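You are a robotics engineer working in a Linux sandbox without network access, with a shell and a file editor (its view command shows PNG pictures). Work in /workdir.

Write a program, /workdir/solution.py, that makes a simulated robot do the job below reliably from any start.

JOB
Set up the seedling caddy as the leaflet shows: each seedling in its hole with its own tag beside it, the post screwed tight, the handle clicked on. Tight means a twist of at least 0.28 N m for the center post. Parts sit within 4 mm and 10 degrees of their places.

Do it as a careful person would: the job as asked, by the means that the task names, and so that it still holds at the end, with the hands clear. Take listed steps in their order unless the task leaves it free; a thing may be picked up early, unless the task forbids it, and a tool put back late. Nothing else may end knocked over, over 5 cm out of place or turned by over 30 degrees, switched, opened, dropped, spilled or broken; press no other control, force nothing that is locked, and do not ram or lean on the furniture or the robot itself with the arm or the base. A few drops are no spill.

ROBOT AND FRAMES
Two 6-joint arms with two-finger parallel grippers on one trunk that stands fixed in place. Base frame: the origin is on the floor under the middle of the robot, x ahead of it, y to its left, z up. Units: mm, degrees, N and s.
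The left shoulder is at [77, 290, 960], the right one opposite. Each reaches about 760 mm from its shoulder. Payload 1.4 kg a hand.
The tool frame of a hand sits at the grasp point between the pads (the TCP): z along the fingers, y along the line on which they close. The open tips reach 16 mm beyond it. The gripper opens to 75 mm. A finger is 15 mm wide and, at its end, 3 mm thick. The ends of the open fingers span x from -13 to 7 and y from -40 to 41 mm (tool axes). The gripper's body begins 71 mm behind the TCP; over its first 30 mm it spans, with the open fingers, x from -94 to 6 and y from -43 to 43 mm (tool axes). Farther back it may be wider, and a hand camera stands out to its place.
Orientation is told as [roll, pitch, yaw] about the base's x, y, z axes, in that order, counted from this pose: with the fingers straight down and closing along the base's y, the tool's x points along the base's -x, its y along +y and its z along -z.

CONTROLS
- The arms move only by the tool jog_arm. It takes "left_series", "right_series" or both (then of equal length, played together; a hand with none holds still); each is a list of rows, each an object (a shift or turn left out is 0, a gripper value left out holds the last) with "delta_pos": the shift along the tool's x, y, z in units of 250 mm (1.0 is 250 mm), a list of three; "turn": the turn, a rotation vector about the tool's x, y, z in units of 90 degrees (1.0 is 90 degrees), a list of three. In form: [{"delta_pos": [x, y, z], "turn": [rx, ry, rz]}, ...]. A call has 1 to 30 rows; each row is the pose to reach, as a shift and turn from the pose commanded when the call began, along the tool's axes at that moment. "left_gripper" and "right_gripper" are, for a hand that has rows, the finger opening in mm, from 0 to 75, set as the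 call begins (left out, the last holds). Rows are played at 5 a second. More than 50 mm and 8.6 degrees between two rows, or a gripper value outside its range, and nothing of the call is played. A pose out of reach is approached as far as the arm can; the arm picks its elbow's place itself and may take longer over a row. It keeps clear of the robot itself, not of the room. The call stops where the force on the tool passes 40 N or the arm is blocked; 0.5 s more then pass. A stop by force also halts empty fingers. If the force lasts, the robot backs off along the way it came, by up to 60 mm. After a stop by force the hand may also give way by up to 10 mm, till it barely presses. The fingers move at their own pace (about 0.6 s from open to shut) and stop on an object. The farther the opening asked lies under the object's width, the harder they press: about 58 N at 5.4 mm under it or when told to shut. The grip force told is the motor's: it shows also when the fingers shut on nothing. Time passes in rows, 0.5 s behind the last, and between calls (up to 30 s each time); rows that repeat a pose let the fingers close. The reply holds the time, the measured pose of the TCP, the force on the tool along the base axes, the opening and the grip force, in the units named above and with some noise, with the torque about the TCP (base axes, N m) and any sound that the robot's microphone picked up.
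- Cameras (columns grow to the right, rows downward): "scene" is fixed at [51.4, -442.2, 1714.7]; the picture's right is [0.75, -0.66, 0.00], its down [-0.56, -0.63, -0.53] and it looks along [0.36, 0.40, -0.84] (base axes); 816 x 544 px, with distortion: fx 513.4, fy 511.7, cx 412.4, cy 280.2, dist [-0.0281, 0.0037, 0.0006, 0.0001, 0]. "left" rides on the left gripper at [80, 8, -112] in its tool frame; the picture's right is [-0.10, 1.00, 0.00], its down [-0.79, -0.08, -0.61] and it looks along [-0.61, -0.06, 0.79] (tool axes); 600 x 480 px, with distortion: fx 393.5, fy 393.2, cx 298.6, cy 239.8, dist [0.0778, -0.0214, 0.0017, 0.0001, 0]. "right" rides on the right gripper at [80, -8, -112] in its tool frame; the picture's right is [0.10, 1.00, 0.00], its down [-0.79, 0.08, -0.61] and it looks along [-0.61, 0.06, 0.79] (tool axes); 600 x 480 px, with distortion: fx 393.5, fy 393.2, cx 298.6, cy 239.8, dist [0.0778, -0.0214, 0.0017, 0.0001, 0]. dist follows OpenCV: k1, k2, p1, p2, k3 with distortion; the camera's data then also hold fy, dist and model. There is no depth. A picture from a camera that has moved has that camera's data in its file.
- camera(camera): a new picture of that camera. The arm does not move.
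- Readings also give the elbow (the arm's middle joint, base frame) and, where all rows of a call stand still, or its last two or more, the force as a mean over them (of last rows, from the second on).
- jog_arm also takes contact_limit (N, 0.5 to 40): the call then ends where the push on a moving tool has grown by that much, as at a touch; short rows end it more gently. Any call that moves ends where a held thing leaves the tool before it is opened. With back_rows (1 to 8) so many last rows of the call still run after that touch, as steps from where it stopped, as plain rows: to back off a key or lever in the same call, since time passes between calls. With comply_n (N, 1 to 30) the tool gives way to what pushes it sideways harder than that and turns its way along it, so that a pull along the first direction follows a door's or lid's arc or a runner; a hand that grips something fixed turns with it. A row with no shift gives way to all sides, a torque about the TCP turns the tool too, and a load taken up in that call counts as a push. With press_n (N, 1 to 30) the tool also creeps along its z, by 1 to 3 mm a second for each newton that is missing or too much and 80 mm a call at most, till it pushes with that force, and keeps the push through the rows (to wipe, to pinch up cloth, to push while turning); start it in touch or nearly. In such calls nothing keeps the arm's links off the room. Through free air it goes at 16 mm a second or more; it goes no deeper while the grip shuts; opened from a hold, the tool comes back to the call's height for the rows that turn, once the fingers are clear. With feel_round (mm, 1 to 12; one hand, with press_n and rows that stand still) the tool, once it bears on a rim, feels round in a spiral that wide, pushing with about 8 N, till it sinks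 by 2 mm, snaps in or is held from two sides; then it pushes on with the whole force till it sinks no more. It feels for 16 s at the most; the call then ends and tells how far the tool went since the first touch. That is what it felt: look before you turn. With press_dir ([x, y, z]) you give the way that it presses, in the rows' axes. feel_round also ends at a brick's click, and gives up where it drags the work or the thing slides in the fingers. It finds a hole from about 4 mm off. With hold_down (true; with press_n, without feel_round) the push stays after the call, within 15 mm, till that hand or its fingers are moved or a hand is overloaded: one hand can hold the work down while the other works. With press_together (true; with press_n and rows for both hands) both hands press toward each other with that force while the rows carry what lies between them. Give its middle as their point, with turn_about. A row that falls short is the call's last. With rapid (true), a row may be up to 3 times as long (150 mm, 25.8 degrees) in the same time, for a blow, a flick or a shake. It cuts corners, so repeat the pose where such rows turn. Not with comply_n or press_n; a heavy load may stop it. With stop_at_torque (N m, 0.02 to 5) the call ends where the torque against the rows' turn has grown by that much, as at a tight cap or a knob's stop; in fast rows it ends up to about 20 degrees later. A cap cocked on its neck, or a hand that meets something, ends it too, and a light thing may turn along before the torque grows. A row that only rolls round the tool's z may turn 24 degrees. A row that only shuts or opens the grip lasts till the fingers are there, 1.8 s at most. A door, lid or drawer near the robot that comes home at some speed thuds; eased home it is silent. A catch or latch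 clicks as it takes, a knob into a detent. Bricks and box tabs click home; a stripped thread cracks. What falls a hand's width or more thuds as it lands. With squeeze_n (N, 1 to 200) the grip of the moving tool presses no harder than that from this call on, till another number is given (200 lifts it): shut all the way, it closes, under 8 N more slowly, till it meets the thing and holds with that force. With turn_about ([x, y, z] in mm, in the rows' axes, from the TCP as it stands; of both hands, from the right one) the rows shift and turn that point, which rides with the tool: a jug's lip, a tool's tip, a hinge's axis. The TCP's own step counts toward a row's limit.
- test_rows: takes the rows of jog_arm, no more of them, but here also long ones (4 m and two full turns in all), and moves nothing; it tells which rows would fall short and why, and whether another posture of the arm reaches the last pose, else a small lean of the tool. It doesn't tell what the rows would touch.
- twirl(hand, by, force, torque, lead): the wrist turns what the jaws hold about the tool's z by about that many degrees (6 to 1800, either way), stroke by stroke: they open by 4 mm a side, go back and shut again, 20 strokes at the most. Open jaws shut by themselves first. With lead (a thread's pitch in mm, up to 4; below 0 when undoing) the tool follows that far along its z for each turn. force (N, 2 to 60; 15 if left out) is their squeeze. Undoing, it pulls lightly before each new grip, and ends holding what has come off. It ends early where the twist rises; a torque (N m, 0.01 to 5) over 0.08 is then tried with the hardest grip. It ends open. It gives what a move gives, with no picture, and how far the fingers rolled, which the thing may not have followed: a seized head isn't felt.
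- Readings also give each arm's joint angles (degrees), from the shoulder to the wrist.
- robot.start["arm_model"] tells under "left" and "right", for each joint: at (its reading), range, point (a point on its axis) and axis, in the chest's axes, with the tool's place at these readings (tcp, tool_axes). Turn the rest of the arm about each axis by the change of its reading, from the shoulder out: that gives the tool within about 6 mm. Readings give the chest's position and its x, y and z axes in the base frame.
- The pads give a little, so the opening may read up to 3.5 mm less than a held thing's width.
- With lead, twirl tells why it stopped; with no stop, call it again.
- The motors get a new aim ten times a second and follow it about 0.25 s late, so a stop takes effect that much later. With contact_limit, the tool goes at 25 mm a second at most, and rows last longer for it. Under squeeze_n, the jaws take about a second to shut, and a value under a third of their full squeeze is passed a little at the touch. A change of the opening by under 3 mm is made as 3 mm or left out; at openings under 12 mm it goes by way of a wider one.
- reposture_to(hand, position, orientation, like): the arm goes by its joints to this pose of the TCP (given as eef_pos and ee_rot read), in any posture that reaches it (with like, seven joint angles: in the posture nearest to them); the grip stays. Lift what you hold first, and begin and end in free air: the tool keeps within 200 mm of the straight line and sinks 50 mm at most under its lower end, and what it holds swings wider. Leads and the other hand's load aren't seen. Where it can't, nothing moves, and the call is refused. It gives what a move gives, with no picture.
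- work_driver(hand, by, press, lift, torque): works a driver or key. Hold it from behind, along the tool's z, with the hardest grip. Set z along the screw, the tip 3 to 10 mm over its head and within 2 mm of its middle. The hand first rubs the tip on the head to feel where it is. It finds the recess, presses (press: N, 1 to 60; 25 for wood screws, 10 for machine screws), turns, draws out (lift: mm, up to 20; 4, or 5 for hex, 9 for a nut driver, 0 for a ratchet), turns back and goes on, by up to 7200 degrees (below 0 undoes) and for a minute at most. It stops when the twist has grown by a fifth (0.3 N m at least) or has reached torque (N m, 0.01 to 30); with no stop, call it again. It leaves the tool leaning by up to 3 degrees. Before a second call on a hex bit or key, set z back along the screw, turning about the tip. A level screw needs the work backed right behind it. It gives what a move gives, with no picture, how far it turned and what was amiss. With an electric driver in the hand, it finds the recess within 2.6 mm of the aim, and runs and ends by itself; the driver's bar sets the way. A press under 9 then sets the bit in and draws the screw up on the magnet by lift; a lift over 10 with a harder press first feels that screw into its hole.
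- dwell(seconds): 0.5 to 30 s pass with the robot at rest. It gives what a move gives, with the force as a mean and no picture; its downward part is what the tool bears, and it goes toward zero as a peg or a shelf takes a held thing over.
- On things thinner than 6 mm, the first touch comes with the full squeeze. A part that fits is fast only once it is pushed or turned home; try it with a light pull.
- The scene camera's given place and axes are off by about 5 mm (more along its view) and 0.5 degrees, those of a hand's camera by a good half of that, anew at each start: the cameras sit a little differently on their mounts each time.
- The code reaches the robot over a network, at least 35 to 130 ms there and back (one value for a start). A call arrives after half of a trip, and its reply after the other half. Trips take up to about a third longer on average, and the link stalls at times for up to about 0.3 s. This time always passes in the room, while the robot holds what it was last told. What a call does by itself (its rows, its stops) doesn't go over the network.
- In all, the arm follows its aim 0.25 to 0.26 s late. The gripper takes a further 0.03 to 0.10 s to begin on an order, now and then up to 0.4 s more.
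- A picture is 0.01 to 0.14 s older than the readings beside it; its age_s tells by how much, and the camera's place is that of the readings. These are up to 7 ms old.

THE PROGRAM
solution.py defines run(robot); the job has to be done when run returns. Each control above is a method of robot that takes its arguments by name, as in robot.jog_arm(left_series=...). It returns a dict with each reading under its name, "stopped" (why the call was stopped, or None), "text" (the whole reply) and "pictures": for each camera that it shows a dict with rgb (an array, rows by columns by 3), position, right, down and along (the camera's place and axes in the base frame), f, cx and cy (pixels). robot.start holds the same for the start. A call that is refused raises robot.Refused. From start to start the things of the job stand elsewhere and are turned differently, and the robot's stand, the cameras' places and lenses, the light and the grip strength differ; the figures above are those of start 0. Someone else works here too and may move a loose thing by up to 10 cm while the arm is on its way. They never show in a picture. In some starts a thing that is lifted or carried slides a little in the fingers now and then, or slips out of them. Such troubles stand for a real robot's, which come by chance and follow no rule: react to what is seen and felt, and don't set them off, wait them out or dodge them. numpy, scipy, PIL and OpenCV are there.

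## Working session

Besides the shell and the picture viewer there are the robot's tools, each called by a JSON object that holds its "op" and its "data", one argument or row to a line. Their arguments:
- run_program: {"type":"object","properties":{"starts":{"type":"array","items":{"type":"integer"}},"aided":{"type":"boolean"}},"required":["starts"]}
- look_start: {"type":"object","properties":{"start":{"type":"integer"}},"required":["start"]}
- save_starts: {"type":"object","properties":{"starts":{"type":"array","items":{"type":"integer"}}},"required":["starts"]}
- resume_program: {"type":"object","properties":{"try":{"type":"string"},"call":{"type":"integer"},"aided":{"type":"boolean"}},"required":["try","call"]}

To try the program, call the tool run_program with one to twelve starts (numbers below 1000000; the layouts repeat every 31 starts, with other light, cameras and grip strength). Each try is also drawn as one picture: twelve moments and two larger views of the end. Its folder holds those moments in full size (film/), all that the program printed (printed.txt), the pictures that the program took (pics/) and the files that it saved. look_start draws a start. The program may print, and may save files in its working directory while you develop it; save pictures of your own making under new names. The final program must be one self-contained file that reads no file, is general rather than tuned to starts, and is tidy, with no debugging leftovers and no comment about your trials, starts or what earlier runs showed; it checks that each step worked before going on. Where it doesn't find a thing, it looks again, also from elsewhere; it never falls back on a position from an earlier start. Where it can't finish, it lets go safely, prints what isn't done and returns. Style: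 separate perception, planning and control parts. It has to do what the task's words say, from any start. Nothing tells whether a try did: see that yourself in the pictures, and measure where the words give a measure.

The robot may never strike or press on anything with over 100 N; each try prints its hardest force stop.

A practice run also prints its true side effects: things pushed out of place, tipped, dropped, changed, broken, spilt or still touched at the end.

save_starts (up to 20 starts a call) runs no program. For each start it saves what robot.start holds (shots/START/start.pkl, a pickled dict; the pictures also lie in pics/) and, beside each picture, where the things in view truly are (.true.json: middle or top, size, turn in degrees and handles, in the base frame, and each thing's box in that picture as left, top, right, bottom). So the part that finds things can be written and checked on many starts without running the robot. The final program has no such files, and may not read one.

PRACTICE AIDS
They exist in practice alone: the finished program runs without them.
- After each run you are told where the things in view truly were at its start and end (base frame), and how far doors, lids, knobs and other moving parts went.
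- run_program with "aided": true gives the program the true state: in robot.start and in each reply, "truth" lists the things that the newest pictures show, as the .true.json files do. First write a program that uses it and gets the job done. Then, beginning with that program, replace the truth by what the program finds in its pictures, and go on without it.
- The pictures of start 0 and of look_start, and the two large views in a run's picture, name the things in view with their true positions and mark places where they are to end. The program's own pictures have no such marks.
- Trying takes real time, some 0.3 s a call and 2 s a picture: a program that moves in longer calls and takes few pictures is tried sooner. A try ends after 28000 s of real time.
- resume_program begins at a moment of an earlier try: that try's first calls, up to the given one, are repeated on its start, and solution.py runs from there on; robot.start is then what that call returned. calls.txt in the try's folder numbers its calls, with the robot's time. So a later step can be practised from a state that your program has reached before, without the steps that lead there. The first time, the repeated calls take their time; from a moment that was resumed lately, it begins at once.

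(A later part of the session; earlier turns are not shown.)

```bash
cd /workdir/dev && cat src/30_kinematics* src/47_world*
```

```text
# ---------------------------------------------------------------------------------------------------
# Kinematics: six joints an arm; side is 1 for the left arm and -1 for the right
# ---------------------------------------------------------------------------------------------------

SIDES = {"left": 1, "right": -1}
LOWEST = np.array([-148, -88, 26, -88, 2, -118.0])
HIGHEST = np.array([173, 118, 175, 88, 178, 118.0])
UPPER_ARM, FOREARM, WRIST_DROP = 264.0, np.array([245.0, 0, 60.0]), 74.0
WRIST_TO_TOOL = np.array([-44, 0, -166.3])


def shoulder(side):
    return np.array([60.0, 300.0 * side, 960.0])


def links(side, joints):
    """The frames of the six links and of the tool."""
    q = np.moveaxis(np.asarray(joints, float), -1, 0)
    steps = [pose(shoulder(side), rot(Z, -side * q[0])), pose(20 * X, rot(Y, q[1])),
             pose(UPPER_ARM * Z, rot(Y, q[2] - 90)), pose(FOREARM, rot(Y, q[3] - 90)),
             pose(-WRIST_DROP * Z, rot(X, side * (q[4] - 90))), pose(axes=rot(Z, side * q[5])),
             pose(WRIST_TO_TOOL, FINGERS_DOWN)]
    return list(itertools.accumulate(steps, np.matmul))


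def tool_at(side, joints):
    return links(side, joints)[-1]


def arm_solids(side, joints, tool, opening):
    """Envelopes of an arm's limbs and hand, each with its pose."""
    fingers = [padded(corners, 1.5) for solid in FINGER for corners in on_both_fingers(solid.corners, opening)]
    hand = [*fingers, *PALM, Solid(CAMERA_SKIN + camera_mount(side)[:3, 3])]
    limbs = [padded([0 * Z, end], 50) for end in (UPPER_ARM * Z, FOREARM, -WRIST_DROP * Z)]
    return [(solid, tool) for solid in hand] + list(zip(limbs, links(side, joints)[1:]))


def joints_for(side, frames):
    """Joint angles for tool poses. A pose out of reach gives a straight elbow, which is out of range."""
    wrist = carry(frames, WRIST_TO_TOOL) - shoulder(side)
    swing = heading(wrist)
    local = rot(Z, -swing) @ frames[..., :3, :3] @ FINGERS_DOWN
    pitch = np.arctan2(local[..., 0, 2], local[..., 2, 2])
    sway = np.degrees(np.arcsin(np.clip(-local[..., 1, 2], -1, 1)))
    roll = np.degrees(np.arctan2(local[..., 1, 0], local[..., 1, 1]))
    out = length(wrist[..., :2]) - 20 + WRIST_DROP * np.sin(pitch)
    up = wrist[..., 2] + WRIST_DROP * np.cos(pitch)
    span, fore = np.maximum(np.hypot(out, up), 1), length(FOREARM)
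    bend = np.arccos(np.clip((span ** 2 - UPPER_ARM ** 2 - fore ** 2) / (2 * UPPER_ARM * fore), -1, 1))
    lift = np.degrees(np.arctan2(out, up) - np.arctan2(fore * np.sin(bend), UPPER_ARM + fore * np.cos(bend)))
    elbow = np.degrees(bend + np.arctan2(FOREARM[2], FOREARM[0]))
    return np.stack([-side * swing, lift, elbow, np.degrees(pitch) + 180 - lift - elbow, 90 + side * sway,
                     side * roll], -1)


def span_of(elbow):
    """The distance from the shoulder to the forearm's end."""
    return length(UPPER_ARM * Z + rot(Y, elbow - 90) @ FOREARM)


def room_left(joints):
    """Degrees to the nearest end of a joint's range, or mm to the stretched arm if that is less."""
    in_range = np.minimum(joints - LOWEST, HIGHEST - joints).min(-1)
    return np.minimum(in_range, span_of(LOWEST[2]) - span_of(joints[..., 2]))


def joint_axes(side, joints):
    """Each joint's axis and a point on it."""
    frames = np.stack(links(side, joints)[:6], -3)
    local = np.array([-side * Z, Y, Y, Y, side * X, side * Z])
    return np.einsum("...jab,jb->...ja", frames[..., :3, :3], local), frames[..., :3, 3]


def joint_torques(side, joints, point, force, torque=np.zeros(3)):
    """The joint torques (N m) that amount to a force at a point and a torque."""
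    axes, pivots = joint_axes(side, joints)
    return np.sum(axes * (np.cross(np.asarray(point)[..., None, :] - pivots, force) / 1000 + torque), -1)


STOCK = {TRAY: 1, PLATE: 1, POST: 1, HANDLE: 1, CUP: 6, TAG: 6}
PUSHED = spread_of((5, 5, 2), (3, 3, 5))
SHOVED = spread_of((5, 5, 0.2), (0.05, 0.05, 3))
GRIPPED = spread_of((1.3, 0.5, 1.3), (1.5, 2.5, 1.5))
SLIDE, PIVOT = 7.0, 15.0
PINCH, PAD_GIVE = 8 * Z, 0.8


@dataclass(eq=False)
class Thing:
    """While it is held, in_tool is its pose in the hand, and gripped that pose as the grip or a slide left it."""
    shape: Shape
    frame: np.ndarray
    spread: np.ndarray
    votes: np.ndarray = field(default_factory=lambda: np.zeros(3))
    last_seen: int = 0
    doubted: bool = False
    settled: bool = False
    in_tool: np.ndarray = None
    gripped: np.ndarray = None

    @property
    def kind(self):
        return KINDS[self.votes.argmax()] if self.votes.max() > 2 * np.sort(self.votes)[1] + 0.15 else None

    @property
    def name(self):
        return f"{self.kind} {self.shape.name}" if self.kind else self.shape.name

    @property
    def middle(self):
        return carry(self.frame, self.shape.centre)

    @property
    def tilt(self):
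        return angle_between(self.frame[:3, 2], Z)

    @property
    def rest(self):
        return min(self.shape.rests, key=lambda rest: abs(rest.tilt - self.tilt))

    @property
    def held(self):
        return self.in_tool is not None

    @property
    def is_landmark(self):
        return self.shape in Calibration.LANDMARKS and not self.held


class World:
    """What the pictures have shown so far."""

    def __init__(self):
        self.calibration = Calibration()
        self.things = []
        self.covered = False
        self.bystander, self.bystander_solids = None, []
        self.pictures = 0
        self.finger_fits = {1: 0, -1: 0}
        self.landmark_fits = {1: 0, -1: 0}

    def all(self, shape):
        return [thing for thing in self.things if thing.shape is shape]

    def one(self, shape):
        return next(iter(self.all(shape)), None)

    def lacks(self, shape):
        return sum(not thing.doubted for thing in self.all(shape)) < STOCK[shape]

    def just_saw(self, thing):
        """Whether the last picture showed the thing, or the caddy on which it has its place."""
        return self.pictures in (thing.last_seen, thing.settled and self.base.last_seen)

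    @property
    def base(self):
        """The thing by which the caddy is seen: the tray, or the plate once that covers it."""
        return self.one(PLATE if self.covered else TRAY)

    @property
    def bench(self):
        """The bench's frame: level, where the tray stood at first."""
        frame = self.calibration.landmark(BENCH)
        return pose((*frame[:2, 3], BOARD_TOP), rot(Z, wrapped(heading(frame[:3, 0]), 180)))

    @property
    def caddy(self):
        """The frame of the berths, which is the tray's."""
        frame = self.base.frame @ pose(-PLATE_SEAT * self.covered * Z)
        return frame @ pose(axes=rot(Z, 180 * (frame[0, 0] < 0)))

    def over_caddy(self, points):
        return np.all(np.abs(carry(inverse(self.caddy), points)[..., :2]) < (98, 122), -1)

    def anchor(self, thing):
        """The landmark with which a thing moves."""
        if self.covered and self.over_caddy(thing.middle):
            return PLATE
        return thing.shape if thing.is_landmark else BENCH

    def riders(self):
        return [thing for thing in self.things if self.anchor(thing) is self.base.shape and not thing.held]

    def solids(self, without=()):
        placed = [(solid, thing.frame) for thing in self.things if thing not in without for solid in thing.shape.solids]
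        if self.base:
            bench = self.bench
            placed += [(solid, bench) for solid in BENCH.solids]
        return placed + [(solid, np.eye(4)) for solid in TRUNK.solids] + self.bystander_solids

    def stand_by(self, stance):
        """Notes an arm that stands still over the bench while the other one moves and looks; None if there is none."""
        self.bystander, self.bystander_solids = stance, []
        if stance:
            self.bystander_solids = arm_solids(stance.side, stance.read, self.calibration.tool(stance), stance.opening)

    def supports(self, spacing):
        """Places all over the bench at which a thing could lie."""
        x, y = grid(np.arange(-280, 230, spacing), np.arange(-620, 560, spacing))
        heights = np.where((np.abs(x + 20) < 175) & (np.abs(y) < 430), 0, TABLE_TOP - BOARD_TOP)
        places = carry(self.bench, np.column_stack([x, y, heights]))
        places[self.over_caddy(places), 2] = BOARD_TOP + (PLATE_SEAT if self.covered else TRAY_FLOOR)
        return places

    def put(self, thing, frame, spread):
        """Notes that a thing should now rest at this pose. It is doubted till a picture bears that out."""
        thing.frame, thing.spread, thing.in_tool, thing.doubted, thing.settled = frame, spread, None, True, False
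        if thing.is_landmark:
            self.calibration.place_landmark(thing.shape, frame, spread)
            if BENCH not in self.calibration.origins:
                self.calibration.copy_landmark(TRAY, BENCH)

    def cover(self):
        """Notes that the plate lies level on the tray."""
        plate, self.covered = self.one(PLATE), True
        height = self.one(TRAY).frame[2, 3] + PLATE_SEAT
        plate.frame = pose((*plate.frame[:2, 3], height), rot(Z, heading(plate.frame[:3, 0])))
        self.calibration.place_landmark(PLATE, plate.frame, spread_of((1, 1, 0.2), (0.05, 0.05, 0.3)))

    def touch_caddy(self, shift):
        """Allows for the caddy having slid by about so much."""
        self.calibration.loosen(self.base.shape, spread_of((shift, shift, 0.05), (0.02, 0.02, shift / 2)))

    def move_caddy(self, change):
        for thing in self.riders():
            thing.frame = change @ thing.frame
        self.calibration.place_landmark(self.base.shape, self.base.frame, SHOVED)


class Observer:
    """Takes one picture into the world: follows what is known, doubts what has gone, searches for what is missing."""

    def __init__(self, world, view, stance):
        self.world, self.calibration, self.view, self.stance = world, world.calibration, view, stance
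        self.holder = world.bystander or stance

    def observe(self):
        world, side = self.world, self.stance.side
        world.pictures += 1
        self.calibration.arrive(self.stance)
        self.view.frame = self.calibration.camera(self.stance)
        self.carry_along()
        if world.finger_fits[side] < 3 and self.stance.opening > 70:
            self.fit_fingers()
        self.view.hide_fingers(self.calibration.tool(self.stance), self.stance.opening)
        if world.base:
            self.follow_caddy()
        else:
            x, y = grid(np.arange(300, 700, 14), np.arange(-250, 400, 14))
            self.search(TRAY, np.column_stack([x, y, np.full(len(x), BOARD_TOP)]))
        loose = [shape for shape in STOCK if shape is not TRAY and not (shape is PLATE and world.covered)]
        for shape in loose:
            for thing in world.all(shape):
                self.follow(thing)
        for shape in loose:
            if world.lacks(shape) and world.landmark_fits[side] >= 2:
                self.search(shape, world.supports(max(4.0, shape.radius / 14)))

    def carry_along(self):
        for thing in self.world.things:
            if thing.held:
                thing.frame = self.calibration.tool(self.holder) @ thing.in_tool
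        self.world.stand_by(self.world.bystander)

    def fit_fingers(self):
        landmark = functools.partial(self.calibration.tool, self.stance)
        fit = fit_edges(self.view, lambda tool: finger_edges(self.view, tool, self.stance.opening),
                        *self.calibration.expect(self.view, self.stance, landmark), None, 30)
        if fit.quality > 0.6:
            self.calibration.absorb(self.view, self.stance, landmark, fit)
            self.world.finger_fits[self.stance.side] += 1

    def matcher(self, thing=None):
        """A matcher that is blind to the leaflet and to the other things, but for the caddy's base."""
        world = self.world
        others = [other for other in world.things
                  if other is not thing and not other.doubted and not (other.is_landmark and world.covered)]
        covers = [carry(other.frame, solid.corners) for other in others for solid in other.shape.solids]
        if world.base:
            covers.append(carry(world.bench, LEAFLET_FACE))
        return Matcher(self.view, covers)

    def vagueness(self, thing):
        """The spread that the calibration leaves in where a resting thing shows."""
        anchor, landmark = self.world.anchor(thing), self.calibration.landmark
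        if anchor not in self.calibration.origins:
            return self.calibration.expect(self.view, self.stance, lambda states: thing.frame)[1]
        on_anchor = inverse(landmark(anchor)) @ thing.frame
        return self.calibration.expect(self.view, self.stance, lambda states: landmark(anchor, states) @ on_anchor)[1]

    def measure(self, thing, disturbed=False):
        """Fits a thing's edges where it should be, or farther around if it may have been disturbed."""
        if thing.held:
            return self.measure_held(thing, disturbed)
        spread, starts = self.vagueness(thing) + (not thing.is_landmark) * thing.spread, [None]
        spread += disturbed * (SHOVED if thing is self.world.base else PUSHED)
        if disturbed and thing is not self.world.base:
            starts.append(self.matcher(thing).climb(thing.rest.patches, thing.frame, spread)[0])
        return self.best_fit(thing, thing.frame, spread, starts)

    def measure_held(self, thing, disturbed):
        """A held thing can slide up or down and pivot between the pads, and a cup is squeezed oval."""
        holder, shape, from_aside = self.holder, thing.shape, self.holder is not self.stance
        tool, gripped = self.calibration.tool(holder), thing.in_tool if from_aside else thing.gripped
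        spread, starts, squash = GRIPPED.copy(), [None], np.eye(4)
        if disturbed:
            ways = np.array([[*tool[2, :3] * (SLIDE, 0, SLIDE), 0, 0, 0], [0, 0, 0, 0, PIVOT, 0]])
            spread += ways.T @ ways
            starts = [tool @ nudged(pose(PINCH), steps @ ways) @ pose(-PINCH) @ gripped
                      for steps in np.column_stack(grid([-1, 0], np.linspace(-2, 2, 7)))]
        if shape.yields:
            across, along = gripped[1, :3], np.cross(gripped[1, :3], Z)
            dent = 1 - (holder.opening + PAD_GIVE) / shape.width
            squash[:3, :3] += dent * (np.outer(along, along) / 4 - np.outer(across, across))
        lever = np.eye(6)
        lever[:3, 3:] = np.radians(np.cross(np.eye(3), gripped[:3, 3] - PINCH)).T
        lever = np.kron(np.eye(2), tool[:3, :3]) @ lever
        spread = lever @ spread @ lever.T
        if from_aside:
            spread += self.calibration.expect(self.view, self.stance,
                                              lambda states: self.calibration.tool(holder, states) @ gripped)[1]
        return self.best_fit(thing, tool @ gripped, spread, starts, squash)

    def best_fit(self, thing, expected, spread, starts, squash=np.eye(4)):
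        placed = self.world.solids([thing])
        return max((fit_shape(self.view, thing.shape, placed, expected, spread, start, squash) for start in starts),
                   key=lambda fit: fit.agreed * fit.quality)

    def follow(self, thing):
        """Returns whether the picture speaks against the thing being where it should be."""
        fit = self.measure(thing)
        if fit.quality < (0.8 if thing.held else 0.7) and fit.seen >= (90 if thing.is_landmark else 20):
            wider = self.measure(thing, disturbed=True)
            if wider.holds and wider.agreed > 1.15 * fit.agreed + 3:
                fit = wider
                if thing.held:
                    thing.gripped = inverse(self.calibration.tool(self.holder)) @ fit.frame
                elif thing.is_landmark:
                    self.calibration.loosen(thing.shape, SHOVED)
        if fit.holds:
            self.accept(thing, fit)
        gone = fit.seen >= (70 if thing.is_landmark else 25) and fit.quality < 0.45
        thing.doubted |= gone and not thing.settled
        return gone

    def follow_caddy(self):
        """Follows the caddy's base, and searches round its old place if it has gone."""
        world, base = self.world, self.world.base
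        if not self.follow(base):
            return
        base.doubted = True
        floor = carry(base.frame, base.shape.corners)[:, 2].min()
        x, y = grid(np.arange(-130, 131, 10), np.arange(-130, 131, 10))
        places = np.column_stack([x, y, 0 * x]) + (*base.frame[:2, 3], floor)
        for frame, _ in Matcher(self.view).search(base.shape, base.rest, places, 2):
            yaw = wrapped(heading(frame[:3, 0]) - heading(base.frame[:3, 0]), 180)
            change = nudged(base.frame, (*(frame - base.frame)[:2, 3], 0, 0, 0, yaw)) @ inverse(base.frame)
            placed = [(solid, change @ thing.frame) for thing in world.riders() if thing is not base
                      for solid in thing.shape.solids]
            fit = fit_shape(self.view, base.shape, placed, change @ base.frame, SHOVED + self.vagueness(base))
            if fit.quality > 0.7 and fit.agreed > 80:
                world.move_caddy(change)
                self.accept(base, fit)
                return

    def accept(self, thing, fit):
        thing.last_seen, thing.doubted = self.world.pictures, False
        if thing.is_landmark:
            self.recalibrate(thing.shape, fit)
        elif thing.held:
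            thing.frame, thing.in_tool = fit.frame, inverse(self.calibration.tool(self.holder)) @ fit.frame
        else:
            loose = fit.spread + self.vagueness(thing) + spread_of(1.5, 1.5)
            thing.frame = fit.frame
            thing.spread = np.linalg.inv(np.linalg.inv(loose) + np.linalg.inv(thing.rest.spread))
        if thing.shape.kind_colours:
            thing.votes = thing.votes + kind_votes(self.view, thing.shape, thing.frame, self.world.solids([thing]))

    def recalibrate(self, shape, fit):
        """Takes a landmark's fit into the calibration. Each thing keeps its pose against its anchor."""
        world, landmark = self.world, self.calibration.landmark
        anchors = [world.anchor(thing) for thing in world.things]
        on_anchors = [inverse(landmark(anchor)) @ thing.frame for thing, anchor in zip(world.things, anchors)]
        self.calibration.absorb(self.view, self.stance, functools.partial(landmark, shape), fit)
        world.landmark_fits[self.stance.side] += fit.agreed > 80
        for thing, anchor, on_anchor in zip(world.things, anchors, on_anchors):
            thing.frame = landmark(anchor) @ on_anchor
        self.carry_along()

    def search(self, shape, places):
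        world = self.world
        for rest in shape.rests:
            for frame, score in self.matcher().search(shape, rest, places, STOCK[shape] + 3):
                if score > 0.3 and world.lacks(shape) and self.matcher().score(rest.patches, frame[None])[0] > 0.3:
                    middle = carry(frame, shape.centre)
                    support = places[length((places - middle)[:, :2]).argmin(), 2]
                    laid = shape.resting(rest.tilt, heading(-frame[:3, 2] if rest.tilt else frame[:3, 0]))
                    self.consider(Thing(shape, shifted(laid, (*middle[:2], support)), rest.spread), frame)

    def consider(self, thing, start):
        """Lets a find join the world if its edges bear it out. It takes the place of a doubted thing."""
        world, shape = self.world, thing.shape
        doubted = [other for other in world.all(shape) if other.doubted and not other.held]
        spread = thing.spread + self.vagueness(thing)
        fit = fit_shape(self.view, shape, world.solids(doubted), thing.frame, spread, start)
        votes = kind_votes(self.view, shape, fit.frame, []) if shape.kind_colours else np.ones(1)
        gaps = {other: length(other.middle - carry(fit.frame, shape.centre)) for other in world.all(shape)}
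        twice = any(gap < 25 for other, gap in gaps.items() if other not in doubted)
        if fit.quality < 0.78 or fit.agreed <= max(20, 0.7 * shape.radius) or votes.max() < 0.15 or twice:
            return
        same = [other for other in doubted if gaps[other] < 25]
        akin = [other for other in doubted if other.kind in (None, KINDS[votes.argmax()])]
        if same or len(gaps) == STOCK[shape]:
            if not same + akin:
                return
            world.things.remove(min(same or akin, key=gaps.get))
        world.things.append(thing)
        world.put(thing, thing.frame, thing.spread)
        self.accept(thing, fit)
```

```bash
cd /workdir/dev && cat src/50_planning*
```

```text
# ---------------------------------------------------------------------------------------------------
# Planning: where to look from, how to grasp, and which way to go
# ---------------------------------------------------------------------------------------------------

STANDOFF = 50.0
LIFT = 35.0
NEVER = np.inf


class Obstacles:
    """Placed solids, for clearance tests."""

    def __init__(self, placed):
        self.planes, bounds = [], []
        for solid, frame in placed:
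            normals, corners = solid.planes[:, :3] @ frame[:3, :3].T, carry(frame, solid.corners)
            self.planes.append((normals.T, solid.planes[:, 3] - normals @ frame[:3, 3] + 3 * solid.soft))
            bounds.append((corners.min(0), corners.max(0)))
        self.low, self.high = np.moveaxis(np.array(bounds), 1, 0)

    def clearance(self, frames, skin, enough=15.0):
        """For each pose of a skin of points, its distance from the nearest solid, up to what is enough."""
        points = carry(frames.reshape(-1, 4, 4), skin)
        least = np.full(len(points), enough)
        near = np.all((points.min(1)[:, None] < self.high + enough) & (points.max(1)[:, None] > self.low - enough), -1)
        for index in np.flatnonzero(near.any(0)):
            chosen = np.flatnonzero(near[:, index])
            close = np.all((points[chosen] > self.low[index] - enough) & (points[chosen] < self.high[index] + enough), -1)
            rows, columns = np.nonzero(close)
            normals, offsets = self.planes[index]
            np.minimum.at(least, chosen[rows], (points[chosen[rows], columns] @ normals + offsets).max(1))
        return least.reshape(frames.shape[:-2])


def lines(frames, ways, distances):
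    """Each pose shifted along its way by each of the distances."""
    return pose(np.asarray(ways)[..., None, :] * np.asarray(distances, float)[:, None]) @ frames[..., None, :, :]


def shortfall(values, least, ample):
    """A cost of 1 at the least value that will do, falling to 0 at an ample one."""
    return np.where(values < least, NEVER, (np.clip(ample - values, 0, None) / (ample - least)) ** 2)


def cheapest(bounds, extra_cost):
    """The index and cost of the best choice, where extra costs are slow to get and never negative."""
    best = (None, NEVER)
    for index in np.argsort(bounds):
        if bounds[index] >= best[1]:
            break
        best = min(best, (index, bounds[index] + extra_cost(index)), key=lambda pair: pair[1])
    return best


def subdivided(side, corners, shift, angle):
    """Joint angles along straight lines through the corners, in steps of the tool no longer than given."""
    steps = [corners[:1]]
    for start, end in zip(corners, corners[1:]):
        tools = tool_at(side, np.linspace(start, end, 13))
        changes = change_between(tools[:-1], tools[1:])
        count = int(np.ceil(12 * max(length(changes[:, :3]).max() / shift, length(changes[:, 3:]).max() / angle)))
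        steps.append(np.linspace(start, end, count + 1)[1:])
    return np.vstack(steps)


def likeliest_spot(misses, leeway):
    """Where a hole most likely lies, after pecks that missed it at these offsets from where it was seen."""
    spots = np.column_stack(grid(np.linspace(-4, 4, 33), np.linspace(-4, 4, 33), [0])) * leeway
    chances = (1 + (length(spots) / (2 * leeway)) ** 2) ** -2
    for miss in misses:
        chances *= 1 - 0.9 * np.exp(-(length((spots - miss)[:, :2]) / leeway) ** 2)
    return spots[chances.argmax()]


def off_centre(side, tools, point):
    """How far a point lies toward the border of the picture, which is at 1."""
    seen = carry(inverse(tools @ camera_mount(side)), point)
    across, down = np.degrees(np.arctan2(seen[..., 0], seen[..., 2])), np.degrees(np.arctan2(seen[..., 1], seen[..., 2]))
    return np.maximum(np.abs(across) / 35, np.abs(down + 6) / 24)


@dataclass(eq=False)
class Berth:
    """A place for a thing: its equally good poses in the caddy's frame, and the lift at which it comes free there."""
    shape: Shape
    poses: np.ndarray
    depth: float = 0.0
    kind: str = None

    @classmethod
    def upright(cls, shape, place, depth, kind=None):
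        return cls(shape, pose(place, rot(Z, np.arange(0, 360, shape.period or 15.0))), depth, kind)

    @property
    def name(self):
        return f"{self.kind} {self.shape.name}" if self.kind else self.shape.name

    def miss(self, caddy, frame):
        """How far a pose is from the berth: across and in height (mm), and in angle."""
        changes = change_between(self.poses, inverse(caddy) @ frame)
        angle = length(changes[:, 3:]).min() if self.shape.period else angle_between(caddy[:3, 2], frame[:3, 2])
        return length(changes[0, :2]), abs(changes[0, 2]), angle

    def holds(self, caddy, thing):
        return not thing.held and thing.kind == self.kind and np.all(np.less(self.miss(caddy, thing.frame), (5, 3, 7)))


POST_SEAT, THREAD, SNAP = PLATE_SEAT + HUB_TOP, 5.5, 1.5
PLATE_BERTH = Berth.upright(PLATE, PLATE_SEAT * Z, STUD_TIP - PLATE_SEAT + 4)
CUP_BERTHS = [Berth.upright(CUP, (*at, TRAY_FLOOR), PLATE_SEAT - TRAY_FLOOR, kind) for at, kind in LEAFLET.items()]
TAG_BERTHS = [Berth.upright(TAG, (*at, PLATE_SEAT), SOCKET_TOP, kind) for at, kind in SOCKETS.items()]
POST_LOOSE, POST_BERTH = (Berth.upright(POST, (POST_SEAT + rise) * Z, STUD_TIP - POST_SEAT - rise) for rise in (THREAD, 0))
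HANDLE_LOOSE, HANDLE_BERTH = (Berth.upright(HANDLE, (POST_SEAT + POST_SHOULDER + rise) * Z, POST_TOP - POST_SHOULDER - rise)
                              for rise in (SNAP, 0))
HANDLE_ANY_WAY = Berth(HANDLE, HANDLE_LOOSE.poses[0] @ pose(axes=rot(Z, np.arange(0, 360, 10.0))), HANDLE_LOOSE.depth)


@dataclass
class Transfer:
    """One carry: the arm, the tool in the thing's frame, where it ends, and the open hand's way at each end."""
    side: int
    grasp: np.ndarray
    berth: Berth
    goal: np.ndarray
    way_in: np.ndarray
    way_out: np.ndarray
    opening: float
    cost: float


class Station:
    """Rates the tool poses at which one arm takes a thing up or sets it down."""
    WAYS = np.array([0.0, 0.5, 1.0])
    GRAZE = 9.0

    def __init__(self, planner, side, thing, opening):
        self.planner, self.side, self.shape = planner, side, thing.shape
        self.obstacles = Obstacles([(solid, shifted(frame, -self.GRAZE * Z) if solid in BENCH.solids[:2] else frame)
                                    for solid, frame in planner.world.solids(without=[thing])])
        self.open_hand = hand_skin(side, opening)
        self.extremes = self.open_hand[ConvexHull(self.open_hand).vertices]
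        self.least_gap = -5 if thing.held else 1
        self.known = {}

    def bound(self, frames, grasps):
        """For each pose of the thing and each grasp, the cost that follows from the floor and the arm's posture."""
        tools = frames[..., None, :, :] @ grasps
        floors = carry(frames, self.shape.corners)[..., 2].min(-1, keepdims=True)
        costs = (angle_between(tools[..., :3, 2], -Z) / 50) ** 2
        heights = tools[..., 2, :3] @ self.extremes.T + tools[..., 2, 3:] - np.minimum(floors, BOARD_TOP)[..., None]
        costs += 2 * shortfall((heights + 9 * (self.extremes[:, 2] > 0)).min(-1), 6, 12)
        usable = costs < NEVER
        costs[usable] += 3 * shortfall(self.planner.room(self.side, lines(tools[usable], Z, (0, LIFT))).min(-1), 3, 20)
        return costs

    def rate(self, frame, grasp):
        """The cost of how tight it is there, and the best way for the open hand to come or go."""
        tool = frame @ grasp
        key = np.round(tool[:3] * (30, 30, 30, 1)).astype(int).tobytes()
            self.known[key] = self.examine(frame, tool)

    def examine(self, frame, tool):
        if self.obstacles.clearance(tool, self.open_hand, 2.0) < 1.5:
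            return NEVER, Z
        ways = unit(np.outer(self.WAYS, Z) - np.outer(1 - self.WAYS, tool[:3, 2]))
        stops = lines(tool, ways, (0, 8, 18, 32, STANDOFF))
        gaps = self.obstacles.clearance(stops, self.open_hand, 12.0)
        own = Obstacles([(solid, frame) for solid in self.shape.solids]).clearance(stops, self.open_hand, 4.0)
        costs = 4 * shortfall(gaps.min(1), 1.5, 9) + shortfall(gaps[:, -1], 4, 12) + shortfall(own.min(1), self.least_gap, 4)
        costs += shortfall(self.planner.room(self.side, stops).min(1), 2, 8)
        costs += 2 * np.clip(off_centre(self.side, stops[:, -1], carry(frame, self.shape.centre)) - 0.5, 0, 1) ** 2
        rise = self.obstacles.clearance(lines(tool, Z, (15, LIFT)), hand_skin(self.side, self.shape.width), 8.0)
        return costs.min() + 2 * shortfall(rise.min(), 1.5, 8), ways[costs.argmin()]


class Errand:
    """Plans how one thing gets to a berth: in one carry, or with stopovers at which it is grasped anew.

    A makeshift errand also considers the spare grasps, and opens the fingers less.
    """
    REGRASP, MOST_CARRIES = 3.0, 3

    def __init__(self, planner, thing, berth, holder, makeshift=False):
        shape = thing.shape
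        self.world, self.thing, self.berth = planner.world, thing, berth
        self.opening = shape.width + 9 if makeshift else shape.opening
        self.stations = [Station(planner, side, thing, self.opening) for side in SIDES.values()]
        present = [inverse(thing.in_tool)[None]] if thing.held else []
        self.grasps = np.vstack([*present, shape.grasps, *(shape.spare_grasps if makeshift else ())])
        self.holds = list(itertools.product(self.stations, self.grasps))
        self.holder = holder

    def plan(self):
        """The first carry, with the cost of the whole errand; None if there is no way."""
        direct = self.search([], NEVER)
        if self.thing.settled or direct and direct.cost < self.REGRASP + 2:
            return direct
        return self.search(self.stopovers(), direct.cost if direct else NEVER) or direct

    def search(self, stopovers, limit):
        """Takes the cheapest chain by the bounds and looks at it closely, till one bears the close look."""
        ends = [(None, None)] + [(berth, goal) for berth in (self.berth, *stopovers) for goal in berth.poses]
        frames = np.array([self.thing.frame] + [self.world.caddy @ goal for _, goal in ends[1:]])
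        costs = np.hstack([station.bound(frames, self.grasps) for station in self.stations])
        ways = {}
        if self.thing.held:
            present = 0 if self.holder == self.stations[0].side else len(self.grasps)
            costs[0] = np.where(np.arange(len(self.holds)) == present, 0, NEVER)
            ways[0, present] = Z
        while True:
            cost, chain = self.cheapest_chain(costs)
            if cost >= limit:
                return None
            if all(link in ways for link in chain):
                (station, grasp), end = self.holds[chain[0][1]], ends[chain[1][0]]
                return Transfer(station.side, grasp, *end, ways[chain[0]], ways[chain[1]], self.opening, cost)
            for place, hold in set(chain) - set(ways):
                station, grasp = self.holds[hold]
                extra, ways[place, hold] = station.rate(frames[place], grasp)
                costs[place, hold] += extra

    def cheapest_chain(self, costs):
        """The cost and the pairs of place and hold, from row 0 of the table to one of the berth's rows."""
        first_stop = 1 + len(self.berth.poses)
        waiting = np.where(np.arange(len(costs)) < first_stop, 0.0, NEVER)
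        waiting[0], stages = NEVER, []
        for _ in range(self.MOST_CARRIES if first_stop < len(costs) else 1):
            open_rows = np.flatnonzero(waiting < NEVER)
            totals = costs[open_rows] + waiting[open_rows, None]
            onward = costs + totals.min(0)
            stages.append((onward.argmin(1), open_rows[totals.argmin(0)]))
            waiting[first_stop:] = onward[first_stop:].min(1) + self.REGRASP
        place, chain = 0, []
        for holds, places in reversed(stages):
            if not 0 < place < first_stop:
                chain += [(place, holds[place]), (places[holds[place]], holds[place])]
                place = chain[-1][0]
        return onward[0].min(), chain

    def stopovers(self):
        """Free holes and sockets, and free places on the board."""
        shape, bench, caddy = self.thing.shape, self.world.bench, self.world.caddy
        obstacles = self.stations[0].obstacles
        free = [Berth(shape, other.poses[::1 if shape.period else 6], other.depth) for other in CUP_BERTHS + TAG_BERTHS
                if other.shape is shape and other is not self.berth
                and all(other.miss(caddy, thing.frame)[0] > 30 or thing.held for thing in self.world.all(shape))]
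        free += [HANDLE_ANY_WAY] * (shape is HANDLE)
        x, y = grid(np.arange(-150, 91, 60), np.arange(-360, 361, 60))
        places = np.column_stack([x, y, 0 * x])
        spots, standing = carry(bench, places)[:, None, :2], obstacles.high[:, 2] > BOARD_TOP + 2
        gaps = length(spots - np.clip(spots, obstacles.low[standing, :2], obstacles.high[standing, :2])).min(1)
        places = places[(gaps > shape.radius + 15) & (x > shape.radius - 195)]
        return free + [Berth(shape, inverse(caddy) @ bench @ shifted(shape.resting(rest.tilt, np.arange(0, 360, 30.0)), place))
                       for place in places[::1 + len(places) // 14] for rest in shape.rests if rest.steady]


class Planner:
    MARGIN = 22.0
    RAISING = np.array([0, -1, 0, 1, 0, 0])
    SIGHT = rot(Y, -24) @ Z
    SWEEP_STEP, SWEEP_STEPS = 6.0, 27

    def __init__(self, world):
        self.world, self.calibration = world, world.calibration

    def room(self, side, tools):
        return room_left(self.calibration.readings_for(side, tools))

    def tools(self, side, joints):
        return self.calibration.tool(Stance(side, joints, joints, 0))

    def park(self, side):
        return joints_for(side, pose((258, 473 * side, 1000), hand_axes(40 * side, 10)))

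    def route(self, side, start, end, skin, without=()):
        """Corners of a clear way between two sets of joint readings, raised as little as will do."""
        obstacles = Obstacles(self.world.solids(without))
        at_ends = obstacles.clearance(self.tools(side, np.array([start, end])), skin, self.MARGIN)
        best = (-NEVER, None)
        for rises in sorted(itertools.product((0, 4, 9, 15, 23, 33), repeat=2), key=sum):
            raised = np.array([start, end]) + np.outer(rises, self.RAISING)
            corners = np.array([start, *np.clip(raised, np.minimum(raised, LOWEST + 3), np.maximum([start, end], HIGHEST - 3)), end])
            tools = self.tools(side, subdivided(side, corners, 14, 4))
            run = np.concatenate([[0], np.cumsum(length(np.diff(tools[:, :3, 3], axis=0)))])
            needed = np.minimum(self.MARGIN, np.minimum(at_ends[0] + run / 4, at_ends[1] + (run[-1] - run) / 4) - 2)
            gaps = obstacles.clearance(tools, skin, self.MARGIN)
            if np.all(gaps >= needed):
                return corners
            best = max(best, ((gaps - np.minimum(needed, 8)).min(), corners), key=lambda pair: pair[0])
        if best[0] < 0:
            raise Trouble("the hand has no clear way")
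        return best[1]

    def lookout(self, side, target, distance, earlier, floor, without, toward):
        """A tool pose from which the camera sees a point, unlike the earlier camera places; None if there is none."""
        def dislike(sights):
            repeats = sum(shortfall(angle_between(sights, eye - target), -1, 35) for eye in earlier)
            return 2 * repeats + (angle_between(sights, toward) / 35) ** 2

        return self.best_view(side, target + 12 * np.array([X, -X, Y, -Y, Z]), [distance], floor, without, dislike)

    def side_view(self, side, thing, mouth):
        """A tool pose from which the free arm sees a held thing's foot, across the line of sight of the holding arm."""
        own_sight = unit(self.calibration.camera(self.world.bystander)[:3, 3] - mouth)

        def dislike(sights):
            costs = 4 * (unit(sights) @ own_sight) ** 2 + ((length(sights) - 200) / 130) ** 2
            costs += ((angle_between(sights, Z) - 55) / 15) ** 2
            face_on = np.abs(unit(sights) @ thing.frame[:3, 0])
            return costs + (shortfall(face_on, EDGE_ON + 0.05, 0.4) + 6 * face_on ** 2 if thing.shape.thin else 0)

        foot = mouth + np.vstack([np.outer(np.arange(2, 40, 6), Z), 5 * X + 2 * Z, -5 * X + 2 * Z])
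        return self.best_view(side, foot, np.arange(230, 441, 30), BOARD_TOP, [thing], dislike)

    def best_view(self, side, points, distances, floor, without, dislike):
        """The tool pose with a free view of the points whose line from them to the camera is least disliked."""
        azimuths, tilts, distances = grid(np.arange(-180, 180, 15), np.arange(-30, 61, 7.5), distances)
        axes = hand_axes(azimuths, tilts)
        sights = -distances[:, None] * (axes @ self.SIGHT)
        eyes = points.mean(0) + sights
        tools = pose(eyes - axes @ camera_mount(side)[:3, 3], axes)
        costs = 2 * shortfall(self.room(side, tools), 4, 25) + dislike(sights) + np.where(tools[:, 2, 3] < floor, NEVER, 0)
        placed, obstacles, skin = self.world.solids(without), Obstacles(self.world.solids()), hand_skin(side, 75)

        def hindrance(index):
            hidden = blocked(eyes[index], points, placed).mean()
            return 3 * hidden + shortfall(obstacles.clearance(tools[index], skin, 35.0), 20, 35)

        index, cost = cheapest(costs, hindrance)
        return tools[index] if cost < NEVER else None

    def escape(self, side, tool, skin, without):
        """The tool pose to which a hand gets away most freely."""
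        ways = unit(np.outer(Station.WAYS, Z) - np.outer(1 - Station.WAYS, tool[:3, 2]))
        stops = lines(tool, ways, (10, 25, STANDOFF))
        merits = Obstacles(self.world.solids(without)).clearance(stops, skin, 8.0).sum(1) + Station.WAYS
        return stops[np.argmax(merits + 5 * np.minimum(self.room(side, stops).min(1) - 2, 0)), -1]

    def free_shift(self, shift):
        """As much of a shift of the caddy as the things round it allow."""
        base, shares = self.world.base, np.linspace(0, 1, 11)
        outline = crease(rounded(98, 122, 12, 3 - PLATE_SEAT), 8)[:, :3]
        skin = np.vstack([outline + rise * Z for rise in (0, 13, 26)])
        gaps = Obstacles(self.world.solids(self.world.riders())).clearance(lines(base.frame, shift, shares), skin, 2.5)
        return shift * shares[np.cumprod(gaps >= min(gaps[0], 2.0)).sum() - 1]

    def sweep(self, post):
        """The arm and the longest clockwise run of tool poses round an upright post's origin."""
        choices = []
        for side, tilt in itertools.product(SIDES.values(), range(0, 51, 10)):
            station = Station(self, side, post, POST.opening)
            grasps = grips(hand_axes(np.arange(720, 0, -self.SWEEP_STEP), tilt), POST_GRIP * Z, 6)
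            tools = shifted(grasps, post.frame[:3, 3])
            free = self.room(side, tools) > 8
            free[free] = station.obstacles.clearance(tools[free], station.open_hand, 8.0) > 5 if free.any() else False
            run = max(np.split(grasps, np.flatnonzero(~free)), key=len)[1:]
            spare = max(0, len(run) - self.SWEEP_STEPS)
            choices.append((len(run) - spare - tilt / 8, side, run[spare // 2:][:self.SWEEP_STEPS]))
        _, side, run = max(choices, key=lambda choice: choice[0])
        if len(run) < 6:
            raise Trouble("no hand can turn the post")
        return side, run

    def push(self, point, without):
        """The arm and the tool pose with which the shut fingers best push down on a point."""
        azimuths, tilts = grid(np.arange(0, 360, 10), np.arange(0, 61, 5))
        axes = hand_axes(azimuths, tilts)
        tools = grips(axes, point - np.minimum(tilts / 5, 6)[:, None] * axes[:, :, 0], 0)
        obstacles, choices = Obstacles(self.world.solids(without)), []
        for side in SIDES.values():
            costs = (tilts / 40) ** 2
            costs += 2 * shortfall(self.room(side, lines(tools, Z, (0, LIFT))).min(1), 3, 20)
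            skin = hand_skin(side, 0)
            index, cost = cheapest(costs, lambda index: shortfall(obstacles.clearance(tools[index], skin, 20.0), 8, 20))
            choices.append((cost, side, index))
        cost, side, index = min(choices, key=lambda choice: choice[0])
        if cost == NEVER:
            raise Trouble("no hand can push there")
        return side, tools[index]
```

```bash
cd /workdir/dev && sed -n 1,300p src/60_control*
```

```text
# ---------------------------------------------------------------------------------------------------
# Control: the joints are springs with friction, so commands lead the wanted readings and shake them loose
# ---------------------------------------------------------------------------------------------------

class Arm:
    FRICTION = np.array([0.25, 1.0, 0.6, 0.8, 0.45, 0.45])
    STIFFNESS = np.radians([80, 75, 80, 14, 13, 13])
    DITHER = np.array([0.3, 1.3, -0.9, 1.1, 0.6, 0.7])
    ROWS = 30

    def __init__(self, robot, hand, calibration):
        self.robot, self.hand, self.side, self.calibration = robot, hand, SIDES[hand], calibration
        self.reply = robot.start
        self.command, self.command_known = self.read, False
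        self.droop = np.array([0, -0.2, -0.25, 0, 0, 0])
        self.sounds = ""

    def reading(self, name):
        return self.reply[f"{self.hand}_{name}"]

    @property
    def read(self):
        axes = Rotation.from_euler("xyz", self.reading("ee_rot"), degrees=True).as_matrix() @ FINGERS_DOWN
        return joints_for(self.side, pose(self.reading("eef_pos"), axes))

    @property
    def opening(self):
        return self.reading("grip_width")

    @property
    def stance(self):
        return Stance(self.side, self.read, self.command, self.opening)

    @property
    def tool(self):
        return self.calibration.tool(self.stance)

    def readings_for(self, tools):
        return np.clip(self.calibration.readings_for(self.side, tools), LOWEST - 3, HIGHEST)

    def take_picture(self):
        picture = self.robot.camera(camera=self.hand)["pictures"][self.hand]
        axes = Rotation.from_matrix(np.column_stack([picture[name] for name in ("right", "down", "along")])).as_matrix()
        read = joints_for(self.side, pose(picture["position"], axes) @ inverse(camera_mount(self.side)))
        command = np.clip(self.command, read - 2 * self.FRICTION, read + 2 * self.FRICTION)
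        return View(picture), Stance(self.side, read, command, self.opening)

    def reset_command(self):
        """Commands the present pose outright. Rows count from the command, which is unknown after a stop."""
        self.command = self.read
        self.reply = self.robot.reposture_to(hand=self.hand, position=self.reading("eef_pos"), orientation=self.reading("ee_rot"),
                                             like=self.reading("joint angles"))
        self.command_known = True

    def play(self, commands, opening=None, **options):
        """Plays joint commands as rows."""
        commands = np.clip(commands, LOWEST - 6, HIGHEST + 1)
        if opening is not None:
            options[f"{self.hand}_gripper"] = float(np.clip(opening, 0, 75))
        for first in range(0, len(commands), self.ROWS):
            chunk = commands[first:first + self.ROWS]
            steps = inverse(tool_at(self.side, self.command)) @ tool_at(self.side, chunk)
            options[f"{self.hand}_series"] = [{"delta_pos": (step[:3, 3] / 250).tolist(), "turn": (turn_of(step) / 90).tolist()}
                                              for step in steps]
            self.reply, self.command = self.robot.jog_arm(**options), chunk[-1]
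            self.sounds += self.reply.get("heard") or ""
            if self.reply["stopped"]:
                self.command, self.command_known = self.read, "now the measured one" in self.reply["stopped"]
                if "torque grew" in self.reply["stopped"]:
                    return
                raise Trouble(f"the {self.hand} arm stopped: {self.reply['stopped']}")

    def follow(self, legs, extra=0.0, **options):
        """Passes through runs of joint readings, leading each joint by its friction and pausing between the runs."""
        commands = [self.command[None]]
        for leg in legs:
            if len(leg) > 1:
                lead = self.FRICTION * np.tanh(np.gradient(leg, axis=0) * (len(leg) - 1) / 0.5)
                commands += [leg + self.droop + extra + 0.9 * lead]
        commands += [commands[-1][-1:]]
        self.play(self.playable(np.vstack(commands))[1:], **options)

    def playable(self, commands):
        """The commands, with more of them where a row would be too long."""
        pieces = [subdivided(self.side, pair, 45, 7.5)[1:] for pair in np.stack([commands[:-1], commands[1:]], 1)]
        return np.vstack([commands[:1], *(piece if len(piece) else end[None] for piece, end in zip(pieces, commands[1:]))])

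    def travel(self, corners):
        if not self.command_known:
            self.reset_command()
        self.follow([subdivided(self.side, pair, 32, 6) for pair in np.stack([corners[:-1], corners[1:]], 1)])

    def slide(self, *tools, step=7.0):
        """Moves the tool along straight lines."""
        legs = []
        for start, end in zip((self.tool, *tools), tools):
            change = change_between(start, end)
            count = int(np.ceil(max(length(change[:3]) / step, length(change[3:]) / 4)))
            legs.append(self.readings_for(nudged(start, np.linspace(0, 1, count + 1)[:, None] * change)))
        self.follow(legs)

    def shake(self, commands, strengths):
        """Plays each command with a swing of the dither, to and fro by turns."""
        swings = np.outer(strengths * (-1) ** np.arange(len(strengths)), self.DITHER)
        self.play(self.playable(np.vstack([self.command, np.repeat(commands + swings, 2, 0)]))[1:])

    def settle(self, tool, tolerance=1.0, point=np.zeros(3), tries=3):
        """Brings a point that rides with the tool to its place, within the tolerance if it can."""
        wanted = self.readings_for(tool)
        for _ in range(tries):
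            if length((carry(self.tool, point) - carry(tool, point)) * (1, 1, 0.5)) < tolerance:
                break
            self.shake(wanted + self.droop, np.linspace(1, 0.5, 6))
            self.droop = np.clip(self.droop + 0.3 * (wanted - self.read), -self.FRICTION / 2, self.FRICTION / 2)

    def effort(self, joints, point, push):
        """How far the joints must be commanded beyond their readings to push down on a point."""
        true = joints + self.calibration.joint_errors(self.side, joints)
        return joint_torques(self.side, true, point, -push * Z) / self.STIFFNESS

    def lean(self, command):
        """Eases the command over to another while the hand is held in place by what it touches."""
        steps = subdivided(self.side, np.array([self.command, command]), 12, 3)
        self.play(np.vstack([steps[1:], command]))

    def relax(self):
        self.lean(self.read)

    def set_fingers(self, opening, squeeze=200.0):
        """Opens or shuts the fingers, and waits till they rest."""
        self.play(np.tile(self.command, (5, 1)), opening, squeeze_n=squeeze)
        for _ in range(6):
            before = self.opening
            if abs(before - opening) < 3:
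                break
            self.play(np.tile(self.command, (3, 1)))
            if abs(self.opening - before) < 0.4:
                break


class Worker:
    """Looks, fetches and sets down, with one arm at a time."""

    def __init__(self, robot):
        self.world = World()
        self.planner = Planner(self.world)
        self.arms = {side: Arm(robot, hand, self.world.calibration) for hand, side in SIDES.items()}
        self.arm = self.arms[1]
        self.held = self.plan = self.source = None
        self.spotter_out, self.refusals = False, 0

    @property
    def skin(self):
        hand = hand_skin(self.arm.side, self.arm.opening)
        return np.vstack([hand, carry(self.held.in_tool, self.held.shape.skin)]) if self.held else hand

    def look(self):
        view, stance = self.arm.take_picture()
        Observer(self.world, view, stance).observe()
        return view.eye

    def use(self, side):
        if side != self.arm.side:
            self.park()
            self.arm = self.arms[side]

    def park(self):
        self.travel(self.planner.park(self.arm.side))

    def travel(self, joints):
        self.arm.travel(self.planner.route(self.arm.side, self.arm.read, joints, self.skin, [self.held]))

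    def go(self, tool, opening=None):
        """Travels to a tool pose. The fingers narrow before the way, or widen after it."""
        if opening is not None and opening < self.arm.opening - 3:
            self.arm.set_fingers(opening)
        self.travel(self.arm.readings_for(tool))
        if opening is not None and opening > self.arm.opening + 3:
            self.arm.set_fingers(opening)

    def view(self, target, distance, earlier, without=(), toward=Z):
        """Looks at a point from somewhere new, with the arm in use if that can."""
        floor = BOARD_TOP + 140 * any(map(self.world.lacks, STOCK))
        for side in (self.arm.side,) if self.held else (self.arm.side, -self.arm.side):
            tool = self.planner.lookout(side, target, distance, earlier, floor, [*without, self.held], toward)
            if tool is not None:
                self.use(side)
                self.go(tool, None if self.held else 75)
                earlier.append(self.look())
                return

    @contextlib.contextmanager
    def other_arm(self):
        """Changes to the free arm for a while. The arm in use stands still with what it holds."""
        arm, held = self.arm, self.held
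        if held:
            held.frame = arm.tool @ held.in_tool
        self.world.stand_by(arm.stance)
        self.arm, self.held = self.arms[-arm.side], None
        try:
            yield
        finally:
            self.arm, self.held = arm, held
            self.world.stand_by(None)

    def call_spotter(self):
        """Sends the free arm to where it sees the held thing and the mouth of its berth from the side, if it can."""
        thing, mouth = self.held, carry(self.world.caddy @ self.plan.goal, self.plan.berth.depth * Z)
        with self.other_arm():
            tool = self.planner.side_view(self.arm.side, thing, mouth)
            if tool is not None:
                self.spotter_out = True
                self.go(tool)

    def dismiss_spotter(self):
        if self.spotter_out:
            with self.other_arm():
                self.park()
            self.spotter_out = False

    def check(self):
        """Looks at the caddy, with the spotter if there is one. Returns whether the held thing was seen."""
        with self.other_arm() if self.spotter_out else contextlib.nullcontext():
            self.look()
        return self.held and self.world.just_saw(self.held)

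    def transfer(self, thing, berth):
        for makeshift in (False, True):
            plan = Errand(self.planner, thing, berth, self.arm.side, makeshift).plan()
            if plan:
                return plan
        raise Trouble(f"there is no way to bring the {thing.name} to its place")

    def preview(self, thing, berth):
        """Looks at a berth from where the hand will be, for a thing that will hide it."""
        plan = self.transfer(thing, berth)
        self.use(plan.side)
        self.go(shifted(self.world.caddy @ plan.goal @ plan.grasp, (berth.depth + 25) * Z), 75)
        self.look()

    def approach(self, thing, berth):
        """Brings the open hand before a thing and looks at it there, till the plan suits what is seen."""
        for _ in range(4):
            plan, planned = self.transfer(thing, berth), inverse(self.world.bench) @ thing.frame
            self.use(plan.side)
            self.go(shifted(thing.frame @ plan.grasp, STANDOFF * plan.way_in), plan.opening)
            self.look()
            if not self.world.just_saw(thing) or thing.kind != berth.kind:
                thing.doubted = True
                raise Trouble(f"the {berth.name} is not where it was")
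            change = change_between(self.world.bench @ planned, thing.frame)
            if length(change[:3]) < 6 and length(change[3:]) < 6:
                return plan
        raise Trouble(f"the {thing.name} is not seen in one place")

    def grips(self, shape):
        return 0.75 * shape.width < self.arm.opening < shape.width + 3

    def grip(self, thing, berth):
        """Shuts the fingers on a thing in a way that suits its berth. Returns the plan."""
        plan = self.approach(thing, berth)
        arm, tool = self.arm, thing.frame @ plan.grasp
        arm.slide(tool)
        arm.settle(tool, 1.8)
        arm.set_fingers(0, thing.shape.squeeze)
        if not self.grips(thing.shape):
            thing.doubted = True
            raise Trouble(f"the fingers missed the {thing.name}")
        return plan

    def let_go(self, plan):
        self.arm.relax()
        self.arm.set_fingers(plan.opening)
        self.held = None
        self.world.touch_caddy(0.6)
        self.arm.slide(shifted(self.arm.tool, STANDOFF * plan.way_out))
        self.look()

    def take(self, thing, berth):
        self.plan = self.grip(thing, berth)
        self.source = Berth(thing.shape, (inverse(self.world.caddy) @ thing.frame)[None], HOLDER_TOP * (thing.shape is TAG))
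        tool = thing.frame @ self.plan.grasp
        off_aim = carry(inverse(self.arm.tool), tool[:3, 3]) * (1, 0, 1)
        thing.in_tool = thing.gripped = shifted(inverse(self.plan.grasp), off_aim)
        self.held, self.refusals = thing, 0
        for arm in self.arms.values():
            arm.sounds = ""
        self.arm.slide(shifted(tool, LIFT * Z))
        self.look()

    def drag(self, thing, shift, rise):
        """Slides the caddy by one of its parts. Pulling up by some rise keeps it from tipping."""
        goal = inverse(self.world.caddy) @ shifted(thing.frame, shift)
        plan = self.grip(thing, Berth(thing.shape, goal[None]))
        arm, start = self.arm, self.arm.tool
        shift = (self.world.caddy @ goal - thing.frame)[:3, 3]
        arm.slide(shifted(start, rise * Z), shifted(start, shift + rise * Z), step=5)
        arm.settle(shifted(start, shift + rise * Z), 1.5)
```

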